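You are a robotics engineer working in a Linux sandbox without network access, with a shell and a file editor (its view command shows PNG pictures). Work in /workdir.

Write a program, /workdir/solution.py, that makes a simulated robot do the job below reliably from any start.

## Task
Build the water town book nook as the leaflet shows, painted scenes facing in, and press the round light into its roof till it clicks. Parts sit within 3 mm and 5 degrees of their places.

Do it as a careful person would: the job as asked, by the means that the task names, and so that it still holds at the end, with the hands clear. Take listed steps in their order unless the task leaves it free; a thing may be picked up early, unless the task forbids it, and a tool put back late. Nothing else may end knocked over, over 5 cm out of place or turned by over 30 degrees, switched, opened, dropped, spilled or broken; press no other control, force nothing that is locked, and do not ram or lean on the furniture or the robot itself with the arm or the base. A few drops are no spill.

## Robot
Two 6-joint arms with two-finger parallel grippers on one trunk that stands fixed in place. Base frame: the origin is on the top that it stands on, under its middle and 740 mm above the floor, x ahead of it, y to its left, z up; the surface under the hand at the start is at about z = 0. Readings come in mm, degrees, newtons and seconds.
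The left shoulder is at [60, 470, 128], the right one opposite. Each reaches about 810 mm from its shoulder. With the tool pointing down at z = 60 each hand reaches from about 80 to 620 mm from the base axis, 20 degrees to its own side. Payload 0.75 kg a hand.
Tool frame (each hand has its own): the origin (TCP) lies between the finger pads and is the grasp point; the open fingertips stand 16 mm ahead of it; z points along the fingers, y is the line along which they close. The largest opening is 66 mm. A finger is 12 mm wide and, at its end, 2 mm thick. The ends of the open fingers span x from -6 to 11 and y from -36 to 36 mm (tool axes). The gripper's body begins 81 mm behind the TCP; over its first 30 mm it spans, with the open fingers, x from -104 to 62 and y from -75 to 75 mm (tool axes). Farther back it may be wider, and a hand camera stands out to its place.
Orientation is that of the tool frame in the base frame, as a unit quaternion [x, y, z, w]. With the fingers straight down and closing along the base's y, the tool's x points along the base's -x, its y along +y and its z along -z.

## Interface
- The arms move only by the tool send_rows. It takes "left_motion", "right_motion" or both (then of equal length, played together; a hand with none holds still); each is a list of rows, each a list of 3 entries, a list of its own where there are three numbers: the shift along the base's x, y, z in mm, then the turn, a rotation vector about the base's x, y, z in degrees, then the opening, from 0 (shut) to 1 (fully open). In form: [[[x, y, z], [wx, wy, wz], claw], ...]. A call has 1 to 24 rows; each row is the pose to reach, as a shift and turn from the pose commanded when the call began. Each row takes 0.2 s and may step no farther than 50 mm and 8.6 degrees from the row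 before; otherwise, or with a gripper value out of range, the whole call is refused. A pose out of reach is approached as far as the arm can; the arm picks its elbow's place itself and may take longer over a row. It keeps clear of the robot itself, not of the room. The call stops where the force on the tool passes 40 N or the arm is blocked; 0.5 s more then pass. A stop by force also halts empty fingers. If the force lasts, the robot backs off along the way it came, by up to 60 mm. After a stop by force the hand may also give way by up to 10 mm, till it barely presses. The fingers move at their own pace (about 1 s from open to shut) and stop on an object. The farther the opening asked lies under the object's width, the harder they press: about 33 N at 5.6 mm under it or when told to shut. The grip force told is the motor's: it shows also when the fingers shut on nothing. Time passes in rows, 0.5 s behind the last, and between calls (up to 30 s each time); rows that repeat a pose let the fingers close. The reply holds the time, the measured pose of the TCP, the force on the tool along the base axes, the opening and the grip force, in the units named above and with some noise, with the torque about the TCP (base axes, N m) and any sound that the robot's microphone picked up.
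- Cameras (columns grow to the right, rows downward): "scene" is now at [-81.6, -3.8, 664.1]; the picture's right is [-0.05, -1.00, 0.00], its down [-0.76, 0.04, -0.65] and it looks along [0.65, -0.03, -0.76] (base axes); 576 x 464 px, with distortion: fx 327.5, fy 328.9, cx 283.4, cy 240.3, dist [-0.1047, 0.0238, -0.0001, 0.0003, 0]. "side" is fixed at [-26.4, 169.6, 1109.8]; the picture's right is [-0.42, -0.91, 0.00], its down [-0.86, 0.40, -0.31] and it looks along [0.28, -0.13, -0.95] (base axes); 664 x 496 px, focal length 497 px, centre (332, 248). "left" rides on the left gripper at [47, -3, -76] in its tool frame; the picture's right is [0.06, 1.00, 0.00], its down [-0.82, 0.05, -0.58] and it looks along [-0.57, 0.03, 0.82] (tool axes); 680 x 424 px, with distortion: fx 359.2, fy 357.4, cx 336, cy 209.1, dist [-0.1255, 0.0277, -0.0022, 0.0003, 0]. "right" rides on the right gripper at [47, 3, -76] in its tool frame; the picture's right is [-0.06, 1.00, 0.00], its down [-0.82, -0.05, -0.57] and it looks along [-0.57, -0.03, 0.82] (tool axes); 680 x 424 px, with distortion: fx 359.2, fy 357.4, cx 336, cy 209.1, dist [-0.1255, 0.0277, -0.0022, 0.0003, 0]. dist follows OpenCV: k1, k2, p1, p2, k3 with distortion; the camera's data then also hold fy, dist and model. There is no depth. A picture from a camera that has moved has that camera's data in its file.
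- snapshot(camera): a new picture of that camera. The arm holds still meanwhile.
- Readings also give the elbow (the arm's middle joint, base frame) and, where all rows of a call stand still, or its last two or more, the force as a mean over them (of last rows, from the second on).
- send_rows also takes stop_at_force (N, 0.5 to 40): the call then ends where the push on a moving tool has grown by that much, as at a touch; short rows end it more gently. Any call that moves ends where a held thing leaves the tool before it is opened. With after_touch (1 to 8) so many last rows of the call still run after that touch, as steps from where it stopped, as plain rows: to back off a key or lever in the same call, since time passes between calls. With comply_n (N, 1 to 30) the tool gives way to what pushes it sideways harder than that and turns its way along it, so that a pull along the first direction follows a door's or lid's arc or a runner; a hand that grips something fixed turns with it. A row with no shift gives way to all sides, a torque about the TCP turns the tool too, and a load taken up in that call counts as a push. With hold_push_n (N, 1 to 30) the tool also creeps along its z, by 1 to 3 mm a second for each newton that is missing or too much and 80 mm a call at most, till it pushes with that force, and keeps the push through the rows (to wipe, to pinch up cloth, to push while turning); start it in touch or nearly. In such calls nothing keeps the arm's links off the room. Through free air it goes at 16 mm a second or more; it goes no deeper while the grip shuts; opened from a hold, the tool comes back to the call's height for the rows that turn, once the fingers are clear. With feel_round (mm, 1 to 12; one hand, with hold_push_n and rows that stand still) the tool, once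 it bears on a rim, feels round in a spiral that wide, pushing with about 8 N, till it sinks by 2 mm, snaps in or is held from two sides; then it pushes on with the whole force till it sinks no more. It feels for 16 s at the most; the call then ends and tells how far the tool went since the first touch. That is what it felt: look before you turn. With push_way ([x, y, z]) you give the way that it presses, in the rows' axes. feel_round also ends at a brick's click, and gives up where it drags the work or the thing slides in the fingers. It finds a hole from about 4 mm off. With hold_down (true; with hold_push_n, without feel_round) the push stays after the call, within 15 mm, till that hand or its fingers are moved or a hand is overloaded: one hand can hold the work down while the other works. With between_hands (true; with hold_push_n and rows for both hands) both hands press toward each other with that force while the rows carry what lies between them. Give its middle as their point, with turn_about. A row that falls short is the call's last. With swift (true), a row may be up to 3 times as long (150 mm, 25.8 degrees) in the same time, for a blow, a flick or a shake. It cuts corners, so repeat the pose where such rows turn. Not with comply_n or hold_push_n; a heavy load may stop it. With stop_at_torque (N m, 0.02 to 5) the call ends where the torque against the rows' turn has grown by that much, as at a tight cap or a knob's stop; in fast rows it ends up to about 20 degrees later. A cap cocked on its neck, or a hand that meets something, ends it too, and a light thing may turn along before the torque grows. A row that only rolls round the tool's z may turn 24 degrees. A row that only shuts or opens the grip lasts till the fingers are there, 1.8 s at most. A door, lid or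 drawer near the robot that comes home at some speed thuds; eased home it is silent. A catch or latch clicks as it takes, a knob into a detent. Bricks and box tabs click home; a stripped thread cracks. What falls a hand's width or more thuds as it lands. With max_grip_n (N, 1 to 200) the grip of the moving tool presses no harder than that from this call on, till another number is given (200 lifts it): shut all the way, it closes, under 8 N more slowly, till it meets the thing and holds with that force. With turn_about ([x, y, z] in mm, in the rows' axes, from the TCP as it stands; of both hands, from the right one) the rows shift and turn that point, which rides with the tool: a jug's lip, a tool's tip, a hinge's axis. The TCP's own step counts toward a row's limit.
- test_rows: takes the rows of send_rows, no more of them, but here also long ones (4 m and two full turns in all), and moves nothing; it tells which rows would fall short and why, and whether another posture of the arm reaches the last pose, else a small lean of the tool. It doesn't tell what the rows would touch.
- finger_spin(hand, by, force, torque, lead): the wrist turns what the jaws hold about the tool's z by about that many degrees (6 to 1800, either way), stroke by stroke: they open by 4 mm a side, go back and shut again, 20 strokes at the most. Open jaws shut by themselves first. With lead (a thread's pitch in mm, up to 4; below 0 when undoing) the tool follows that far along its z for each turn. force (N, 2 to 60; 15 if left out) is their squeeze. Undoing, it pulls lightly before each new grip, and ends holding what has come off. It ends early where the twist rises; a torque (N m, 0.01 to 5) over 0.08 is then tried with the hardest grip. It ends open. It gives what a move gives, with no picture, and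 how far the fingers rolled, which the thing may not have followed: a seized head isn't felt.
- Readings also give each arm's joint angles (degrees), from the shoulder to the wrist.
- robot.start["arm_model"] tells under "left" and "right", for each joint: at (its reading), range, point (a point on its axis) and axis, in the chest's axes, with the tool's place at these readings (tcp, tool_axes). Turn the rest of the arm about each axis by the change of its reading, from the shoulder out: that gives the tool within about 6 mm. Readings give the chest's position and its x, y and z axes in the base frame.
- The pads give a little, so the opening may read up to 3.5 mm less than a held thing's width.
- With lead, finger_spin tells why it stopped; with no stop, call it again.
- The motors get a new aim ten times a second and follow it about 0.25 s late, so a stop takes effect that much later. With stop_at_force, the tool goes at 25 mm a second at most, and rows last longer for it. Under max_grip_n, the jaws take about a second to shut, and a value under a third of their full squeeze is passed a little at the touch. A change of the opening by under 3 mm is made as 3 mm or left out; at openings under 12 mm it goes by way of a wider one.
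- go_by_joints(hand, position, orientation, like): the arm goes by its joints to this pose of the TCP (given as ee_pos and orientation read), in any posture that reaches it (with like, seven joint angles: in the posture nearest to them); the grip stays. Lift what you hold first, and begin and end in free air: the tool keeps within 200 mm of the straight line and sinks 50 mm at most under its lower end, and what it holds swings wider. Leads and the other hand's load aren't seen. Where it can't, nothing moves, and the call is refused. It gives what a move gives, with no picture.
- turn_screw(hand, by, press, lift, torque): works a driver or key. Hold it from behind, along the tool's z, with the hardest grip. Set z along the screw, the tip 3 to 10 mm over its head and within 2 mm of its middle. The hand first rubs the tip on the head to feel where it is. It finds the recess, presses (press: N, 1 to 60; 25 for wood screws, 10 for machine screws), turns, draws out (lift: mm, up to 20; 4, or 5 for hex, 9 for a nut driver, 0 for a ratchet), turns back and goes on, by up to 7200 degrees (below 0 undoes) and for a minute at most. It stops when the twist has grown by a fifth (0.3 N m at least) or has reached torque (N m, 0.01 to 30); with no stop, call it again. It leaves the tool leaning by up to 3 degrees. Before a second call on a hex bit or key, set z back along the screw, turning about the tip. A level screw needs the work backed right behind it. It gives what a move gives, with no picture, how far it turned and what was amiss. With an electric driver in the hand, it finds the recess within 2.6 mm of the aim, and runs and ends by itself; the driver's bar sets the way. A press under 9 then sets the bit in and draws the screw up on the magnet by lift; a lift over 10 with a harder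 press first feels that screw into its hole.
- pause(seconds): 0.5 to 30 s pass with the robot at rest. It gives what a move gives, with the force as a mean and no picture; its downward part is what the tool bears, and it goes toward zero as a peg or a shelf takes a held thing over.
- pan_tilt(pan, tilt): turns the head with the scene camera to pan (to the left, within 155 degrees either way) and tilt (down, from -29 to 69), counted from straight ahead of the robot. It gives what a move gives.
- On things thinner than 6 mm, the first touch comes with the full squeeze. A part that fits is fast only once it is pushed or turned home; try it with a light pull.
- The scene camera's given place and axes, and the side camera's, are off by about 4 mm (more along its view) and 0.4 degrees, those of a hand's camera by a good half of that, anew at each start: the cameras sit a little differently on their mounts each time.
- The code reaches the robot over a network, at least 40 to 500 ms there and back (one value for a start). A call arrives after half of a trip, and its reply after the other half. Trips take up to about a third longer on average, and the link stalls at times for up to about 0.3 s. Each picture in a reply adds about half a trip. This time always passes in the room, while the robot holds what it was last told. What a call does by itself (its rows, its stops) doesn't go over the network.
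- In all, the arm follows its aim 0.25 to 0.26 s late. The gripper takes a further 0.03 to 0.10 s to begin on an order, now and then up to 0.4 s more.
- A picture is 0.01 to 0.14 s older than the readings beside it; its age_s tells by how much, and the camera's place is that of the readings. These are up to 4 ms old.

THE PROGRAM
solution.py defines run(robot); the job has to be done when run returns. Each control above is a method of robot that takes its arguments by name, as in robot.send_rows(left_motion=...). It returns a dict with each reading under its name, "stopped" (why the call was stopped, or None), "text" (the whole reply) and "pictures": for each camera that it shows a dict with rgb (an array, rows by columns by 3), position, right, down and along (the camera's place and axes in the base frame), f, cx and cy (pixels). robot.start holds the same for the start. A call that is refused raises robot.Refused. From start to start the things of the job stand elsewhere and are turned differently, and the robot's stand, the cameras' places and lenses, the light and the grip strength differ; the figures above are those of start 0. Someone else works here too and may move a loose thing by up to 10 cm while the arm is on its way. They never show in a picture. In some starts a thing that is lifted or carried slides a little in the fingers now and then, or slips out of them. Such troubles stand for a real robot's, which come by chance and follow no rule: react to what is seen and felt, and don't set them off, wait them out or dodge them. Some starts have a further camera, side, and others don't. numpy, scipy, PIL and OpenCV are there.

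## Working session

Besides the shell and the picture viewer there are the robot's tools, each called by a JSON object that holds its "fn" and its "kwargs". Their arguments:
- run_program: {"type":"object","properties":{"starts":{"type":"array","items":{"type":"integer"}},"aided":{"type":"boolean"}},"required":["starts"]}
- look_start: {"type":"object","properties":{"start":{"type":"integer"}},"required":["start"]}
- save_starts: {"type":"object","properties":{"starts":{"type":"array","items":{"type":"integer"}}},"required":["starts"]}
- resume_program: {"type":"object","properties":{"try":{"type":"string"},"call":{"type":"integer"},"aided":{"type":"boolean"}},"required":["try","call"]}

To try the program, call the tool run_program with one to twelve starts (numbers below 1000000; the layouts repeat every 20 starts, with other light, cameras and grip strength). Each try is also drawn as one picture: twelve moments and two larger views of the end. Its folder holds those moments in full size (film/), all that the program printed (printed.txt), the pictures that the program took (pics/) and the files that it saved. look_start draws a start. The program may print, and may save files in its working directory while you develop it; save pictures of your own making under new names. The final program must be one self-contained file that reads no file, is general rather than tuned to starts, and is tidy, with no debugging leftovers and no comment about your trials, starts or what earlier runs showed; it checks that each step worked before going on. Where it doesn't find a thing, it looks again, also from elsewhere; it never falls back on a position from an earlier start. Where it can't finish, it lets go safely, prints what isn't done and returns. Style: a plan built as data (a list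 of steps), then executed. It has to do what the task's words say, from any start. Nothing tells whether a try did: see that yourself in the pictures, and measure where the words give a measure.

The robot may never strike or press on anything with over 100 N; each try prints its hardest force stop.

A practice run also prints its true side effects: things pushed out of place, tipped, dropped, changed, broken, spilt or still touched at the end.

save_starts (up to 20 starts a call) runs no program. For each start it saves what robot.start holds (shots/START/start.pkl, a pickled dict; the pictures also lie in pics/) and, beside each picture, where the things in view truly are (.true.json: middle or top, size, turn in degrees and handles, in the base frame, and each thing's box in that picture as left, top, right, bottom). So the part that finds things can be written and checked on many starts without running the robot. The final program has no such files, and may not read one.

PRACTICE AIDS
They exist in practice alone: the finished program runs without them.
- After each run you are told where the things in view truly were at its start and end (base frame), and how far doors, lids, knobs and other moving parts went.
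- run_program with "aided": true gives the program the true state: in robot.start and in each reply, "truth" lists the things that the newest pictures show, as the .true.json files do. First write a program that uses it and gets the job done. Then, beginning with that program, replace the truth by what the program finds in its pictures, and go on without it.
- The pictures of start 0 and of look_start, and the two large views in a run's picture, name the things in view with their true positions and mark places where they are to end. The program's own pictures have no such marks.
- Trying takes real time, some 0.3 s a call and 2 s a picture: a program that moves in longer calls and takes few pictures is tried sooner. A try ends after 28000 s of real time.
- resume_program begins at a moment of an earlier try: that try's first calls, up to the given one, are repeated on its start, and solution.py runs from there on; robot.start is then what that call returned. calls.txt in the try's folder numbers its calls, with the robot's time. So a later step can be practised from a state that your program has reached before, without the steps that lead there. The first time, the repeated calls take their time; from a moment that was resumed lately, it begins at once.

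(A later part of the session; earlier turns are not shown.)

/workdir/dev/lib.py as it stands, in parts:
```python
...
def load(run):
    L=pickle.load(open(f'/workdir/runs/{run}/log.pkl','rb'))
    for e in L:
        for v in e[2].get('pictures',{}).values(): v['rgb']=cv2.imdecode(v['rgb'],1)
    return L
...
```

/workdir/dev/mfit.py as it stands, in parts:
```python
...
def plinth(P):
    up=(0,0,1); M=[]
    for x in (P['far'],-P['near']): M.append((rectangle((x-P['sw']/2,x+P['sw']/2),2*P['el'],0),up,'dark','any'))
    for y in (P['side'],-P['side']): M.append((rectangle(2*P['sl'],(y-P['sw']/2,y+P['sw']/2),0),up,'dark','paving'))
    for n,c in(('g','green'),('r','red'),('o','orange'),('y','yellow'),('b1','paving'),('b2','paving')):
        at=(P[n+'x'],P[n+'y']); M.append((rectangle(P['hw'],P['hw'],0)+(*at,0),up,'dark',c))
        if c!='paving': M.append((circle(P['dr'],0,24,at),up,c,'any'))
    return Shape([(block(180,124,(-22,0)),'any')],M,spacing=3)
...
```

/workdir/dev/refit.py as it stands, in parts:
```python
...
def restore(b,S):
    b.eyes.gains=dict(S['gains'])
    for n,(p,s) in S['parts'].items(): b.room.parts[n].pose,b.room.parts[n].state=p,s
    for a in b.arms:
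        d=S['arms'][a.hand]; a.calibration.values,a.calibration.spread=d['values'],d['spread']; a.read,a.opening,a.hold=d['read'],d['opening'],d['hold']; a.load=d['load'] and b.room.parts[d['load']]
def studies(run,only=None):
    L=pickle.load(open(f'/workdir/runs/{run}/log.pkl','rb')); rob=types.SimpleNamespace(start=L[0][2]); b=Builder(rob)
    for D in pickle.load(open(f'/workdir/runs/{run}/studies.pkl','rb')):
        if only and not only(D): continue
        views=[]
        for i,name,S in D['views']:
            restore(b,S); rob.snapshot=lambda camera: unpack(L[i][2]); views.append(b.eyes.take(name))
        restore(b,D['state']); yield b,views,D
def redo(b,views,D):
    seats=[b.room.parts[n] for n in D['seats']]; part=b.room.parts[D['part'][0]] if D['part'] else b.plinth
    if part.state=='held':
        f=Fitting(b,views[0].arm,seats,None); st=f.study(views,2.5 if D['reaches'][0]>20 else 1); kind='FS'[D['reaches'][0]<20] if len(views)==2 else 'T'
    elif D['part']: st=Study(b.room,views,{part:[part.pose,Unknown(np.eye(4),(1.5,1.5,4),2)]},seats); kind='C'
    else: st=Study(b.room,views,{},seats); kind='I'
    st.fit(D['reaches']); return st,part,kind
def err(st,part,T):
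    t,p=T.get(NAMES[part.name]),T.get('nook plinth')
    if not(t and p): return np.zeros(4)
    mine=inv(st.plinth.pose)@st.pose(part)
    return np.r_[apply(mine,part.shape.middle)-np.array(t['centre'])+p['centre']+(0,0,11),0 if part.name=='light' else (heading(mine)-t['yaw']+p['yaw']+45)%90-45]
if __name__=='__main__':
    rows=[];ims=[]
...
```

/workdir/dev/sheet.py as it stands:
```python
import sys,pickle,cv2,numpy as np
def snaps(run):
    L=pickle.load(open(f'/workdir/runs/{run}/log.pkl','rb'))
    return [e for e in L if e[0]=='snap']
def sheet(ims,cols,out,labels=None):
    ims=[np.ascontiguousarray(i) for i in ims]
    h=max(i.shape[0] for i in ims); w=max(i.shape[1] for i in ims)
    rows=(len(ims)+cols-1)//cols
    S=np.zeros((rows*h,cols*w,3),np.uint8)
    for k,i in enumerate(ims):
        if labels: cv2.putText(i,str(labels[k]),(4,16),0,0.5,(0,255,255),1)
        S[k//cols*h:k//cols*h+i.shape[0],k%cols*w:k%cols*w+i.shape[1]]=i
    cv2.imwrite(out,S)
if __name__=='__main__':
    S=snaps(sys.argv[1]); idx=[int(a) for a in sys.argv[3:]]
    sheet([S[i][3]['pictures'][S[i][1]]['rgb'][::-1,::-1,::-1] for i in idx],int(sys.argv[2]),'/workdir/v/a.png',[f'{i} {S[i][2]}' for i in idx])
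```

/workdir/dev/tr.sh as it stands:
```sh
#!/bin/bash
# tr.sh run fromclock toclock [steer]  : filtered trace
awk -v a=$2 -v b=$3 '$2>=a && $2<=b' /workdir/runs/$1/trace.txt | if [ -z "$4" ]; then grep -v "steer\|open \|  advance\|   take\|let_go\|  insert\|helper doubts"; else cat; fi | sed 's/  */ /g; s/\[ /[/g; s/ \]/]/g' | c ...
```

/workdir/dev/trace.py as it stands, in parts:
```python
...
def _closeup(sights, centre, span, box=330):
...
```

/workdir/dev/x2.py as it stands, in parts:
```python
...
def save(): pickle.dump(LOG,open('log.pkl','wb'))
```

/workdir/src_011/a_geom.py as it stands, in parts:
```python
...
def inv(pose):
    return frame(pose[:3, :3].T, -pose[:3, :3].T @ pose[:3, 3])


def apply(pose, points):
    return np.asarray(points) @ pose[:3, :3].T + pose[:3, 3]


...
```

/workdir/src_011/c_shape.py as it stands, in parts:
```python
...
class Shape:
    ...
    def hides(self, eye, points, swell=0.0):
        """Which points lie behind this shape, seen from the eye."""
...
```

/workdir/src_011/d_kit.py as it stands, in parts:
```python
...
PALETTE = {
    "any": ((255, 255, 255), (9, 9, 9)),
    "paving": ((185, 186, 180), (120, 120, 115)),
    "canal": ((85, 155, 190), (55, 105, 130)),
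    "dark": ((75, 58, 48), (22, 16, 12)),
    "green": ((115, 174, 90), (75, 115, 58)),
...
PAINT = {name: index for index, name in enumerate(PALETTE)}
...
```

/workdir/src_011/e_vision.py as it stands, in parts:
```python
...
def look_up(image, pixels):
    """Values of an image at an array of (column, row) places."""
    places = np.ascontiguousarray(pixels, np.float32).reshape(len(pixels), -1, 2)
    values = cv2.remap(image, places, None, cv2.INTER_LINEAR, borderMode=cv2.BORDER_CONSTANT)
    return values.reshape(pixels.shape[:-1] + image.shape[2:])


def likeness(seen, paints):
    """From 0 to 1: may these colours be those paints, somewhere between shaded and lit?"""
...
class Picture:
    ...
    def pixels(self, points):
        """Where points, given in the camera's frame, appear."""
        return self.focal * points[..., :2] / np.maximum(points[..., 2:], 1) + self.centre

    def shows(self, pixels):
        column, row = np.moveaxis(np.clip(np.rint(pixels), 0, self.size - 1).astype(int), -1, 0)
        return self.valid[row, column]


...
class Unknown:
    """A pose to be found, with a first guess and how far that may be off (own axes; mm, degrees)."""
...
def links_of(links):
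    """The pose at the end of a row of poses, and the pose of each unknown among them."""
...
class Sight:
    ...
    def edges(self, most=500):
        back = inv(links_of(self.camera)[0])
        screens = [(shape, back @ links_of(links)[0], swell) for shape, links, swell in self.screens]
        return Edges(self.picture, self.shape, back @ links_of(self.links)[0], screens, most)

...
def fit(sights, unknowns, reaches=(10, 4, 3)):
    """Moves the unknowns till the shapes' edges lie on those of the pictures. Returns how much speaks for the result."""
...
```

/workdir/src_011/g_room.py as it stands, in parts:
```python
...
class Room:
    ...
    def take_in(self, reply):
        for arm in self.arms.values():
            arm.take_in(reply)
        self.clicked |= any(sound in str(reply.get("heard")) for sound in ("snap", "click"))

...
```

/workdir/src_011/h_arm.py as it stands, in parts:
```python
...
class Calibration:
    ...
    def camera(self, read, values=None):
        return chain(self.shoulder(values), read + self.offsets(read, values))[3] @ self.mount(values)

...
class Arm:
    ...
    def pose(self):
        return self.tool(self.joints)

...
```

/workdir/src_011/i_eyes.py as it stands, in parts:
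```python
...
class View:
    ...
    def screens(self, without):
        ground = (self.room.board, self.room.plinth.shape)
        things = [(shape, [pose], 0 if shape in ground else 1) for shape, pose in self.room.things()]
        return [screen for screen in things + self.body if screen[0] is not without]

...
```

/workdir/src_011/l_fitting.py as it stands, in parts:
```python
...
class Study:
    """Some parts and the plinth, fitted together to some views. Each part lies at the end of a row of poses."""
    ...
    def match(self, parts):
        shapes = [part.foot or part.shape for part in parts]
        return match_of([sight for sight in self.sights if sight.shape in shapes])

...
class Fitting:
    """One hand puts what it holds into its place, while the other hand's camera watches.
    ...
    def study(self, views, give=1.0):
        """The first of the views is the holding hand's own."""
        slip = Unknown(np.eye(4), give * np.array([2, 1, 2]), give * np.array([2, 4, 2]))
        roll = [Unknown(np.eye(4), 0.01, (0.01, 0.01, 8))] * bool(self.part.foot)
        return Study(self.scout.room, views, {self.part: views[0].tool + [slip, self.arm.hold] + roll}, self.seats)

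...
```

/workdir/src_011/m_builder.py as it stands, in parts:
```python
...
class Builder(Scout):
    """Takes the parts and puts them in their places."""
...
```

View /workdir/v/a.png

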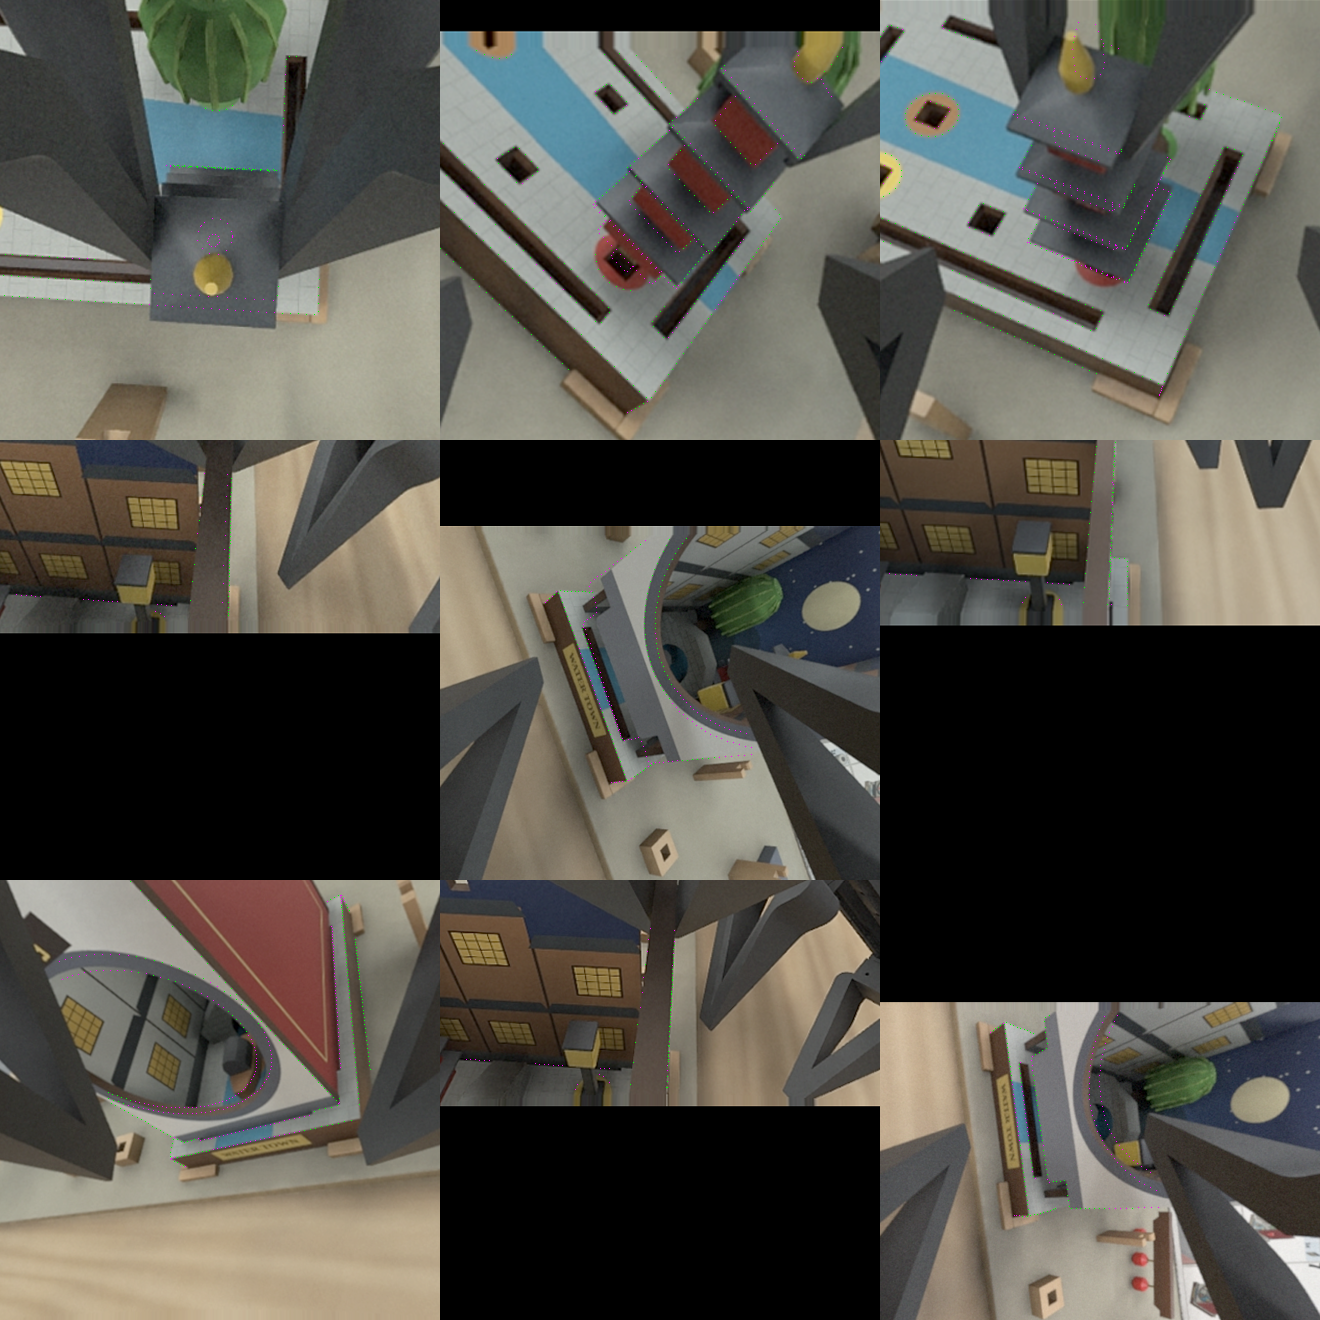

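```bash
cd /workdir && cat > dev/pal.py <<'E'
exec(open('/workdir/dev/refit.py').read().split("if __name__")[0])
from collections import defaultdict
C=defaultdict(list); names=list(PALETTE)
for a in sys.argv[1:]:
  for d in sorted(glob.glob(f'/workdir/runs/{a}*')):
    for b,views,D in studies(d.split('/')[-1]):
        st,part,kind=redo(b,views,D); e=err(st,part,D['truth'])
        if np.abs(e[:3]).max()>1.3 or not st.shows(part): continue
        for s in st.sights:
            E=s.edges(300); who=[p.name for p in st.links if s.shape in (p.shape,p.foot)][0]
            if not len(E): continue
            for sign,paints in ((-1,E.inside),(1,E.outside)):
                c=look_up(s.picture.colours,(E.pixels+sign*2.5*E.normals)[None])[0]
                for p in set(paints)-{0}: C[who,names[p]].append(c[(paints==p)&~E.crease])
for (who,p),c in sorted(C.items()):
    c=np.vstack(c)
    if len(c)<150: continue
    l=likeness(c,np.full(len(c),PAINT[p])); o=np.argsort(c.sum(1)); n=len(o); q=lambda a,b:(255*np.median(c[o[int(a*n):int(b*n)]],0)).round().astype(int)
    print('%-10s %-8s %6d like %.2f low %.2f'%(who,p,n,np.median(l),(l<.25).mean()),q(.8,.95),q(.4,.6),q(.05,.2),PALETTE[p])
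E
export OMP_NUM_THREADS=1 OPENBLAS_NUM_THREADS=1; python dev/pal.py 011
```

```text
beam       beam       3060 like 0.79 low 0.10 [110  91  84] [77 58 50] [44 30 21] ((106, 84, 76), (48, 32, 25))
beam       red        2663 like 0.41 low 0.30 [146  48  45] [119  35  31] [92 24 20] ((200, 76, 66), (100, 30, 26))
boat       hull       1393 like 0.41 low 0.36 [89 71 60] [70 53 41] [46 38 32] ((140, 102, 78), (62, 44, 28))
boat       ply         260 like 0.85 low 0.07 [81 69 55] [55 46 35] [41 34 26] ((108, 88, 74), (48, 37, 28))
boat       slate       877 like 0.83 low 0.09 [48 46 46] [37 36 35] [25 24 23] ((90, 92, 96), (30, 30, 30))
bridge     ply         516 like 0.80 low 0.04 [94 83 70] [72 59 46] [51 42 32] ((108, 88, 74), (48, 37, 28))
bridge     stone      4583 like 0.96 low 0.05 [136 140 135] [107 110 106] [70 72 69] ((158, 160, 160), (80, 78, 72))
gate       birch       524 like 0.65 low 0.32 [126 109  82] [97 85 62] [54 61 45] ((205, 180, 132), (112, 94, 64))
gate       plaster    4096 like 0.94 low 0.15 [185 179 172] [150 143 134] [68 63 62] ((184, 180, 171), (95, 93, 88))
gate       ply        3232 like 0.96 low 0.03 [106  87  74] [68 55 47] [53 42 33] ((108, 88, 74), (48, 37, 28))
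gate       slate      5244 like 0.88 low 0.22 [82 81 83] [66 65 67] [52 47 43] ((90, 92, 96), (30, 30, 30))
green wall jade       1815 like 0.44 low 0.08 [51 82 65] [43 73 57] [35 62 48] ((55, 110, 80), (25, 60, 40))
green wall night      1493 like 0.65 low 0.12 [35 39 53] [27 30 44] [21 24 37] ((52, 65, 98), (26, 30, 48))
green wall plaster     763 like 0.96 low 0.28 [134 134 129] [105 103  96] [40 42 39] ((184, 180, 171), (95, 93, 88))
green wall ply        5423 like 0.95 low 0.09 [102  83  71] [82 66 56] [50 41 35] ((108, 88, 74), (48, 37, 28))
green wall slate       885 like 0.90 low 0.14 [62 63 61] [40 42 42] [20 21 20] ((90, 92, 96), (30, 30, 30))
lamp       gold        632 like 0.82 low 0.12 [171 141  64] [150 120  52] [127  99  41] ((205, 168, 62), (135, 108, 42))
lamp       ply         460 like 0.59 low 0.12 [100  78  53] [80 63 43] [52 40 28] ((108, 88, 74), (48, 37, 28))
lamp       slate      4108 like 0.83 low 0.18 [54 55 55] [34 33 32] [23 23 23] ((90, 92, 96), (30, 30, 30))
light      grey       1596 like 0.98 low 0.00 [123 128 134] [ 98 102 108] [71 76 80] ((135, 140, 145), (80, 84, 88))
light      white      4431 like 0.95 low 0.00 [223 223 223] [172 174 173] [110 112 111] ((235, 235, 232), (95, 93, 86))
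pagoda     gold        397 like 0.33 low 0.42 [168 142  75] [122 100  44] [70 59 24] ((205, 168, 62), (135, 108, 42))
pagoda     lacquer    1001 like 0.64 low 0.28 [90 38 33] [72 28 23] [56 21 17] ((145, 45, 38), (60, 20, 16))
pagoda     slate      2619 like 0.95 low 0.04 [75 77 80] [56 58 60] [36 39 41] ((90, 92, 96), (30, 30, 30))
plinth     dark      52124 like 0.59 low 0.28 [64 51 41] [41 31 24] [17 13  9] ((75, 58, 48), (22, 16, 12))
plinth     green      2431 like 0.23 low 0.53 [ 76 113  63] [52 77 42] [33 51 26] ((115, 174, 90), (75, 115, 58))
plinth     orange     3126 like 0.81 low 0.15 [174 125  87] [152 108  73] [86 64 48] ((175, 125, 80), (115, 80, 50))
plinth     paving    46317 like 0.99 low 0.11 [173 173 167] [139 141 136] [97 99 97] ((185, 186, 180), (120, 120, 115))
plinth     red        1345 like 0.53 low 0.22 [183  76  67] [141  58  51] [90 37 32] ((200, 76, 66), (100, 30, 26))
plinth     yellow     4328 like 0.90 low 0.09 [253 220 104] [193 165  76] [137 116  54] ((255, 225, 105), (165, 143, 65))
red wall   brick      1393 like 0.53 low 0.35 [80 54 36] [61 42 27] [26 20 15] ((135, 95, 68), (68, 48, 35))
red wall   lacquer     682 like 0.40 low 0.23 [112  46  41] [104  40  36] [96 35 31] ((145, 45, 38), (60, 20, 16))
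red wall   night      2119 like 0.43 low 0.33 [38 42 56] [24 28 42] [16 18 29] ((52, 65, 98), (26, 30, 48))
red wall   ply        5824 like 0.92 low 0.03 [101  80  68] [67 53 46] [52 40 32] ((108, 88, 74), (48, 37, 28))
red wall   slate       826 like 0.74 low 0.19 [48 46 43] [32 33 31] [19 19 18] ((90, 92, 96), (30, 30, 30))
roof       ring       7389 like 0.96 low 0.02 [63 65 69] [44 46 49] [23 25 28] ((78, 80, 86), (15, 16, 19))
roof       roof      12073 like 0.89 low 0.00 [102 105 112] [82 84 90] [60 61 64] ((95, 99, 110), (30, 31, 35))
sky        birch      3080 like 0.96 low 0.02 [163 140 104] [143 121  88] [120 102  75] ((205, 180, 132), (112, 94, 64))
sky        hill        554 like 0.64 low 0.26 [33 45 50] [23 29 30] [13 16 17] ((40, 55, 62), (20, 27, 28))
sky        moon       1121 like 0.94 low 0.05 [188 178 141] [169 159 126] [138 131 106] ((195, 190, 145), (120, 115, 85))
sky        night      3223 like 0.76 low 0.24 [43 52 74] [29 35 53] [20 23 35] ((52, 65, 98), (26, 30, 48))
sky        ply        4747 like 0.91 low 0.04 [98 81 70] [64 50 40] [48 37 28] ((108, 88, 74), (48, 37, 28))
tree       bark       2859 like 0.75 low 0.11 [62 50 39] [46 38 29] [32 26 19] ((95, 75, 62), (42, 31, 22))
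tree       tan         485 like 0.65 low 0.10 [84 69 52] [71 58 41] [55 44 32] ((205, 172, 132), (72, 54, 36))
```

```bash
cd /workdir && dev/tr.sh 011_start6 1046 1122 | grep "study\|locate\|helper"; cat > /tmp/g.py <<'E'
exec(open('/workdir/dev/refit.py').read().split("if __name__")[0])
ims=[]
for run,n in (('011_start6',63),('011_start5',68),('011_start2',62),('011_start2',66)):
  for b,views,D in studies(run,lambda D:D['n']==n):
    part=b.room.parts['gate']; st=Fitting(b,views[0].arm,[],None).study(views,1) if part.state=='held' else Study(b.room,views,{part:[part.pose,Unknown(np.eye(4),1,1)]},[])
    st.fit((4,3,3)); print(st.match([part]),err(st,part,D['truth']))
    ims.append(_closeup([s for s in st.sights if s.picture is views[1].picture],apply(st.pose(part),(0,0,50)),130,660))
from sheet import sheet; sheet(ims,2,'/workdir/v/a.png')
E
OMP_NUM_THREADS=1 python /tmp/g.py
```

```text
 520 1050.9 locate o61 0.89 [0.3 1.4 0.1] [1.2 -0.4 -0.1]
 523 1053.8 locate o62 0.95 [-0.1 -1.6 -0.3] [-0.7 -0. 0.]
 533 1083.0 helper az -175 el 48 d 199
 536 1084.1 study o63 [0.47 0.48] tip [-7.5 -1.1 33.5] [-0.3 -0.6 0.4] ERR [-0.4 -0.6 -0.5] 0 slip [1.2 -0.1 -1.2] [-0.7 -0.2 -0.2] cam [0.8, 0.4]
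 544 1101.8 helper az -105 el 38 d 236
 546 1101.8 study o64 [0.55 0.51] tip [-0.5 -0.9 18.6] [0. -0.7 0.1] ERR [-0.5 -0.9 -0.4] 0 slip [-1.5 0.3 -0.1] [0. 0.5 -0.] cam [1.0, 0.7, 0.5]
 557 1114.3 study o65 [0.7 0.55] tip [0.2 -0.7 0.6] [-0.1 -0.2 -0.] ERR [-0. -0.5 0.6] -0 slip [1.1 0.7 -0.9] [0.1 -1.6 0.1] cam [0.6, 0.4]
 563 1121.5 study o66 [0.81 0.56] tip [0.1 -0.9 0.9] [-0.1 -0.3 -0.1] ERR [-0.3 -0.7 0.9] -0 slip [-0. -0.2 -0.4] [0. -0.1 -0.1] cam [0.6, 0.6]
0.48201227507882327 [-0.35 -0.67 -0.37  0.4 ]
0.2943662177646534 [-0.96  2.47 -0.16  0.09]
0.5997043857875125 [-0.37  0.79 -0.58 -0.65]
0.5319785654780033 [ 0.12 -0.36 -0.49 -0.44]
```

View /workdir/v/a.png

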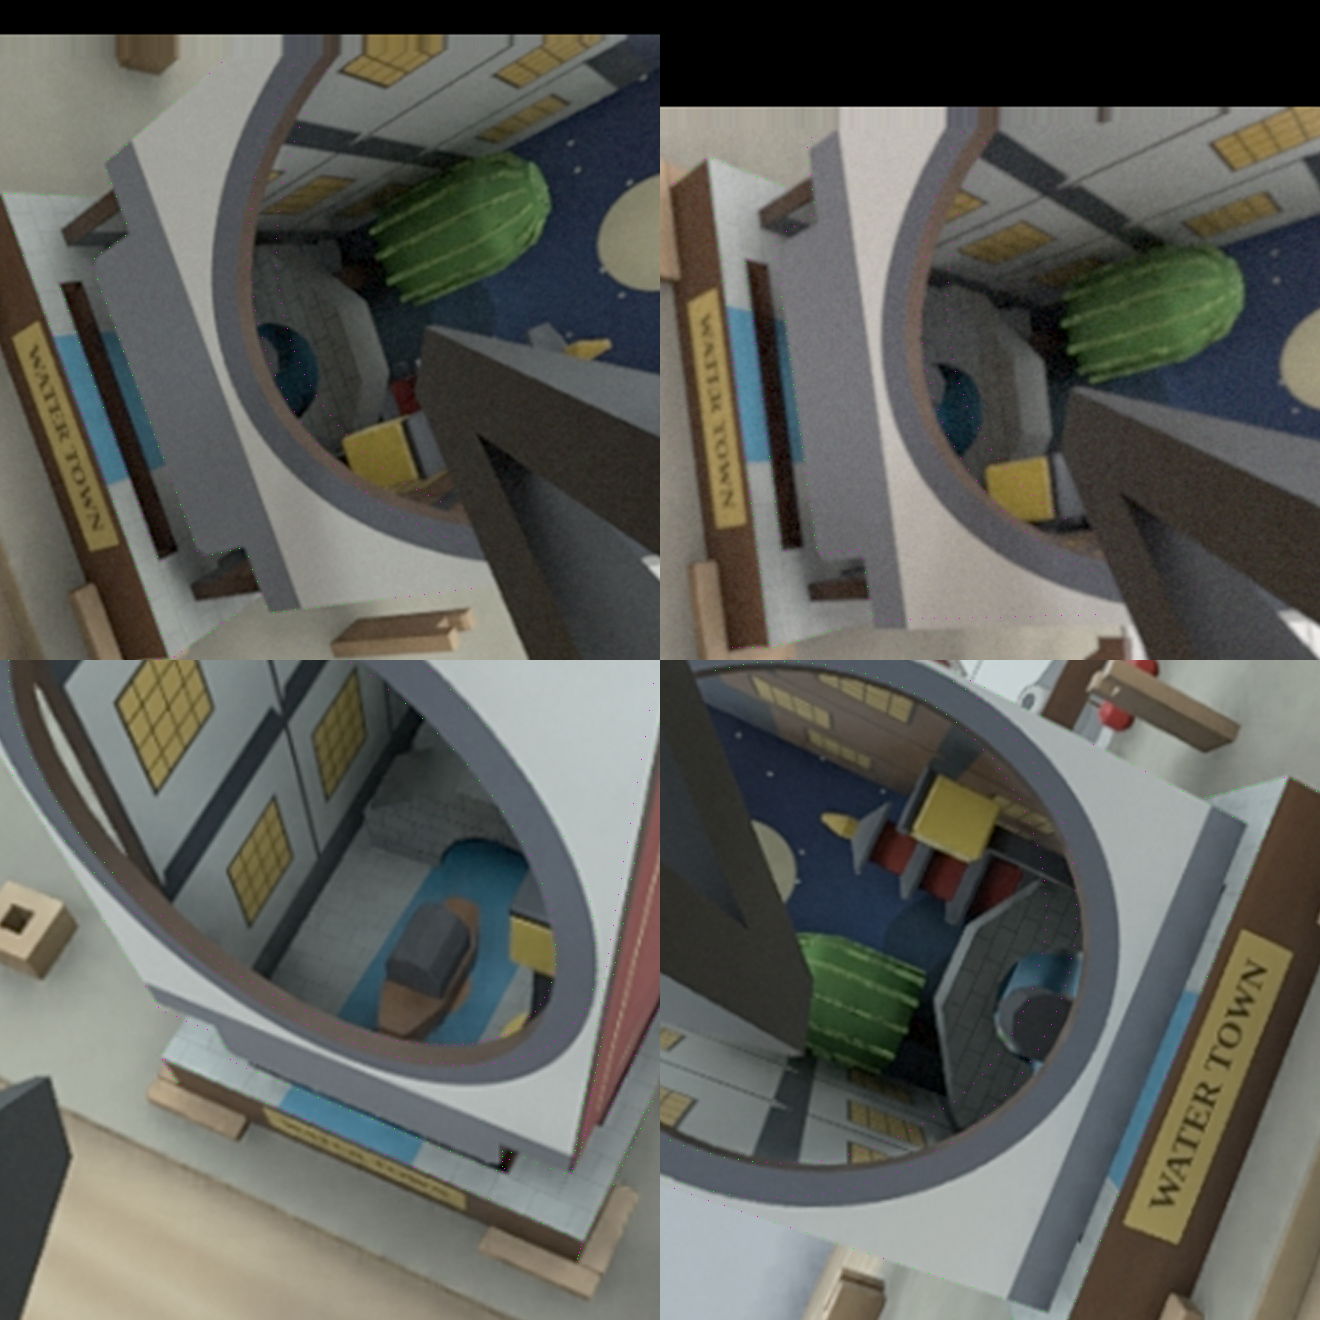

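```bash
cd /workdir && cat > /tmp/g.py <<'E'
exec(open('/workdir/dev/refit.py').read().split("if __name__")[0])
from collections import defaultdict
A=defaultdict(list); S=3
for run in ('011_start1','011_start2','011_start5','011_start6','011_start7'):
  for b,views,D in studies(run,lambda D:D['n']>38):
    st,part,kind=redo(b,views,D); e=err(st,part,D['truth'])
    if np.abs(e[:3]).max()>1.1 or not st.shows(part): continue
    for p in st.links:
      if not p.clips: continue
      for v in views:
        pose=st.pose(p); eye=apply(inv(pose),v.camera.pose[:3,3])
        if abs(eye[0])<.35*np.linalg.norm(eye-(0,0,80)): continue
        y,z=np.meshgrid(np.arange(-80,80,1/S),np.arange(170,-5,-1/S)); P=np.dstack([np.full(y.shape,2.5*np.sign(eye[0])),y,z]); W=apply(pose,P)
        px=v.pixels(W); im=look_up(v.picture.colours,px); ok=v.picture.shows(px); sm=W[::6,::6].reshape(-1,3); h=np.zeros(len(sm),bool)
        for sh,l,sw in v.screens(p.shape):
            I=inv(links_of(l)[0]); h|=sh.hides(apply(I,v.camera.pose[:3,3]),apply(I,sm),sw)
        ok&=cv2.resize((~h).reshape(W[::6,::6].shape[:2]).astype(np.uint8),ok.shape[::-1],interpolation=0)>0
        im[~ok]=np.nan; A[p.name,eye[0]>0].append(im)
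ims=[]
for k in sorted(A):
    m=np.nan_to_num(np.nanmedian(A[k],0)); np.save('/tmp/face_%s_%d.npy'%(k[0].split()[0],k[1]),m); im=np.ascontiguousarray((255*np.clip(m,0,1)**.7).astype(np.uint8)[:,:,::-1]); cv2.putText(im,'%s %s %d'%(*k,len(A[k])),(3,12),0,.45,(0,255,255)); ims.append(im)
from sheet import sheet; sheet(ims,4,'/workdir/v/a.png')
E
OMP_NUM_THREADS=1 python /tmp/g.py 2>&1 | grep -v -i "warn\|nanmed"
```

```text
(no output)
```

View /workdir/v/a.png

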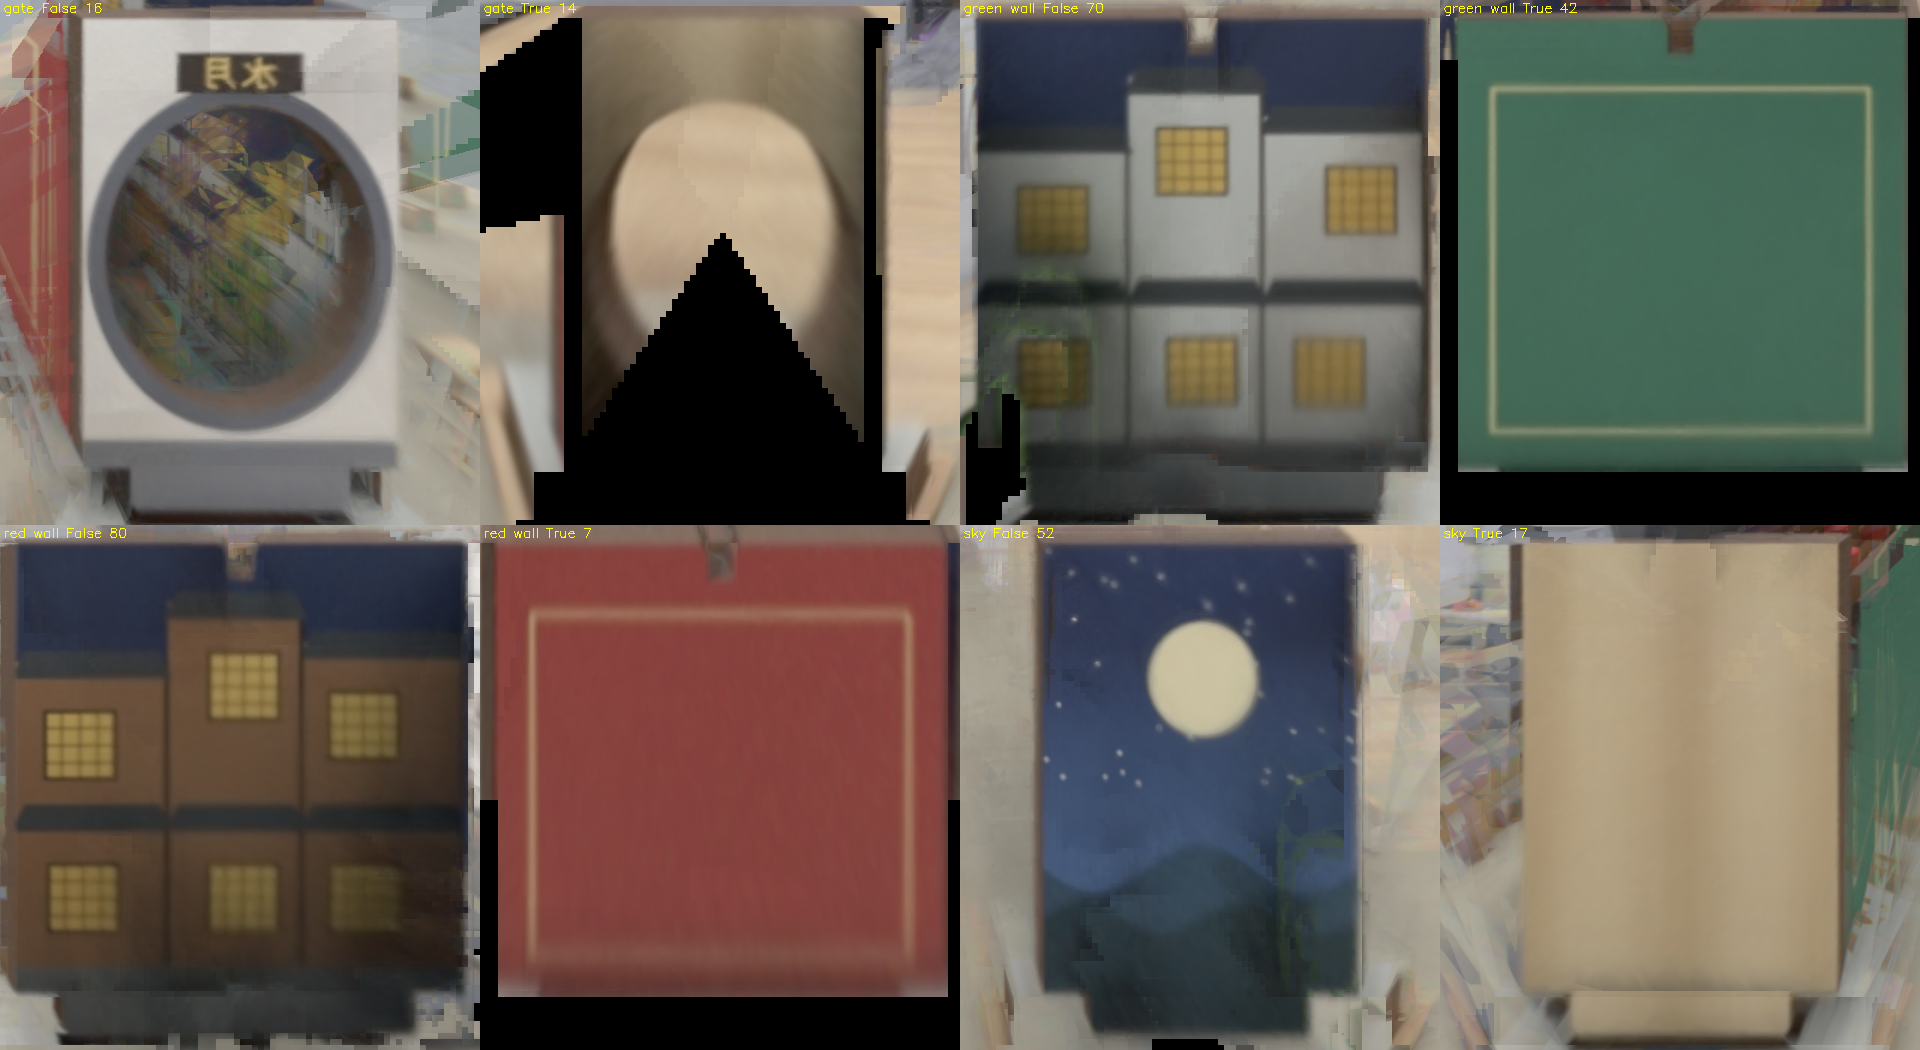

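```bash
cd /workdir && python - <<'E'
import numpy as np,cv2
for n in ('green','red'):
    m=np.load(f'/tmp/face_{n}_0.npy'); s=(m[...,0]+m[...,1])/2/(m[...,2]+.02); s=cv2.GaussianBlur(s,(0,0),1.5)
    g=m[...,1]/(m[...,2]+.01); k=cv2.morphologyEx((g>1.85).astype(np.uint8),cv2.MORPH_CLOSE,np.ones((5,5)))
    for x,y,w,h,a in cv2.connectedComponentsWithStats(k)[2][1:]:
        if a>2000: print(n,'y %.1f z %.1f w %.1f h %.1f'%((x+w/2-.5)/3-80,170-(y+h/2-.5)/3,w/3,h/3))
m=np.load('/tmp/face_gate_0.npy').sum(2)
def edges(p,a,b):
    d=np.abs(np.gradient(p)); return [(round(a+b*i,1),round(d[i],2)) for i in range(2,len(p)-2) if d[i]>.025 and d[i]==d[i-2:i+3].max()]
print(edges(m[:,230:250].mean(1),170,-1/3)); print(edges(m[250:270].mean(0),-80,1/3)); print(edges(m[60:85].mean(0),-80,1/3)); print(edges(m[:,183:195].mean(1),170,-1/3))
M=np.load('/tmp/face_gate_0.npy'); print((255*M[422,240]).round(),(255*M[455,240]).round(),(255*M[70,188]).round(),(255*M[260,96]).round())
M=np.load('/tmp/face_green_0.npy'); print((255*M[140:180,205:260].mean((0,1))).round(),(255*M[350:400,65:120].mean((0,1))).round()); M=np.load('/tmp/face_red_0.npy'); print((255*M[200:240,55:105].mean((0,1))).round(),(255*M[350:400,345:390].mean((0,1))).round())
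E
```

```text
green y -2.7 z 116.5 w 20.3 h 18.7
green y 53.7 z 103.7 w 21.0 h 18.3
green y -48.7 z 96.7 w 20.3 h 19.0
green y -49.5 z 45.2 w 21.3 h 20.7
green y 0.7 z 47.0 w 19.7 h 16.3
green y 43.0 z 46.3 w 19.0 h 15.0
red y 1.2 z 116.8 w 24.0 h 23.3
red y 40.8 z 103.2 w 24.0 h 23.3
red y -53.3 z 96.7 w 24.3 h 23.0
red y -52.5 z 45.7 w 24.0 h 23.0
red y 0.0 z 47.2 w 21.0 h 20.0
[(168.0, np.float32(0.16)), (166.7, np.float32(0.05)), (163.7, np.float32(0.3)), (152.3, np.float32(0.33)), (149.0, np.float32(0.05)), (147.3, np.float32(0.04)), (143.3, np.float32(0.09)), (141.3, np.float32(0.11)), (139.0, np.float32(0.09)), (135.3, np.float32(0.05)), (134.3, np.float32(0.05)), (120.7, np.float32(0.04)), (119.0, np.float32(0.08)), (116.0, np.float32(0.05)), (113.3, np.float32(0.11)), (107.3, np.float32(0.04)), (105.7, np.float32(0.03)), (104.3, np.float32(0.03)), (102.7, np.float32(0.03)), (98.7, np.float32(0.06)), (71.0, np.float32(0.03)), (55.0, np.float32(0.03)), (50.0, np.float32(0.04)), (41.3, np.float32(0.04)), (26.3, np.float32(0.16)), (23.0, np.float32(0.13)), (14.7, np.float32(0.03)), (-0.3, np.float32(0.07))]
[(-69.7, np.float32(0.09)), (-67.7, np.float32(0.09)), (-64.0, np.float32(0.06)), (-61.0, np.float32(0.03)), (-57.3, np.float32(0.05)), (-52.7, np.float32(0.21)), (-51.0, np.float32(0.17)), (-45.0, np.float32(0.08)), (-23.3, np.float32(0.05)), (-9.7, np.float32(0.03)), (-4.0, np.float32(0.03)), (-2.7, np.float32(0.03)), (9.3, np.float32(0.04)), (15.0, np.float32(0.03)), (25.0, np.float32(0.04)), (28.0, np.float32(0.04)), (30.0, np.float32(0.04)), (31.7, np.float32(0.05)), (33.3, np.float32(0.07)), (43.3, np.float32(0.03)), (44.7, np.float32(0.08)), (50.7, np.float32(0.15)), (51.7, np.float32(0.1)), (52.7, np.float32(0.06)), (54.0, np.float32(0.03)), (56.0, np.float32(0.07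)), (60.0, np.float32(0.06))]
[(-76.3, np.float32(0.21)), (-72.0, np.float32(0.06)), (-69.0, np.float32(0.1)), (-67.3, np.float32(0.17)), (-63.0, np.float32(0.03)), (-58.3, np.float32(0.04)), (-52.7, np.float32(0.3)), (-21.3, np.float32(0.33)), (-11.3, np.float32(0.16)), (-9.7, np.float32(0.07)), (-6.0, np.float32(0.06)), (-3.3, np.float32(0.13)), (1.7, np.float32(0.06)), (5.3, np.float32(0.08)), (7.0, np.float32(0.11)), (11.3, np.float32(0.07)), (20.7, np.float32(0.24)), (24.0, np.float32(0.04)), (52.3, np.float32(0.14))]
[(167.3, np.float32(0.16)), (164.0, np.float32(0.27)), (152.3, np.float32(0.35)), (139.3, np.float32(0.22)), (138.0, np.float32(0.11)), (131.7, np.float32(0.04)), (130.3, np.float32(0.05)), (127.3, np.float32(0.05)), (126.0, np.float32(0.04)), (123.7, np.float32(0.04)), (122.3, np.float32(0.04)), (119.3, np.float32(0.05)), (107.7, np.float32(0.03)), (104.7, np.float32(0.03)), (93.7, np.float32(0.03)), (77.0, np.float32(0.03)), (56.7, np.float32(0.03)), (29.7, np.float32(0.16)), (23.7, np.float32(0.13)), (0.0, np.float32(0.08))]
[68. 68. 74.] [77. 78. 82.] [39. 34. 31.] [65. 64. 69.]
[132. 106.  50.] [47. 40. 17.]
[113.  87.  39.] [43. 33. 16.]
```

```bash
cd /workdir && cat > dev/slip.py <<'E'
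# slip.py RUN..: true middle of each held part in the calibrated tool frame, over time
exec(open('/workdir/dev/refit.py').read().split("if __name__")[0])
for a in sys.argv[1:]:
  for d in sorted(glob.glob(f'/workdir/runs/{a}*')):
    L=pickle.load(open(d+'/log.pkl','rb')); b=Builder(types.SimpleNamespace(start=L[0][2])); restore(b,pickle.load(open(d+'/studies.pkl','rb'))[0]['state'])
    P=[t for t in L[0][2]['truth'] if 'plinth' in t['name']][0]; off=b.plinth.pose[:3,3]-(0,0,11)-P['centre']; runs={}
    for i,(n,kw,r,_) in enumerate(L):
        if 'left_ee_pos' not in r: continue
        for arm in b.arms:
            arm.take_in(r)
            if r[arm.hand+'_grip_force']>15:
                c=[(np.linalg.norm(q[:2])+.3*abs(q[2]),t['name'],q) for t in r['truth'] for q in [apply(inv(arm.pose),np.array(t['centre'])+off)] if abs(q[1])<6 and np.linalg.norm(q)<90]
                if c: _,nm,q=min(c,key=lambda x:x[0]); runs.setdefault(arm.hand,[]).append((i,nm,q))
            elif runs.get(arm.hand):
                R=runs.pop(arm.hand); R=[x for x in R if x[1]==R[0][1]]; Q=np.array([x[2] for x in R]); j=np.linalg.norm(np.diff(Q,axis=0),axis=1)
                if len(j) and j.max()>3.2: print(d[-10:],R[0][1],[(R[k+1][0],k+1,(Q[k+1]-Q[k]).round().tolist()) for k in np.flatnonzero(j>3.2)][:5])
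E
OMP_NUM_THREADS=1 python dev/slip.py 011
```

```text
011_start1 red side wall [(448, np.int64(3), [-5.0, 1.0, -1.0])]
011_start1 lantern beam [(638, np.int64(4), [1.0, -0.0, 5.0])]
011_start1 nook roof [(825, np.int64(3), [-2.0, -3.0, -2.0])]
011_start2 night sky panel [(366, np.int64(19), [1.0, -3.0, 1.0])]
011_start5 green side wall [(424, np.int64(3), [4.0, 0.0, 1.0])]
011_start5 night sky panel [(691, np.int64(19), [3.0, 2.0, 0.0])]
```

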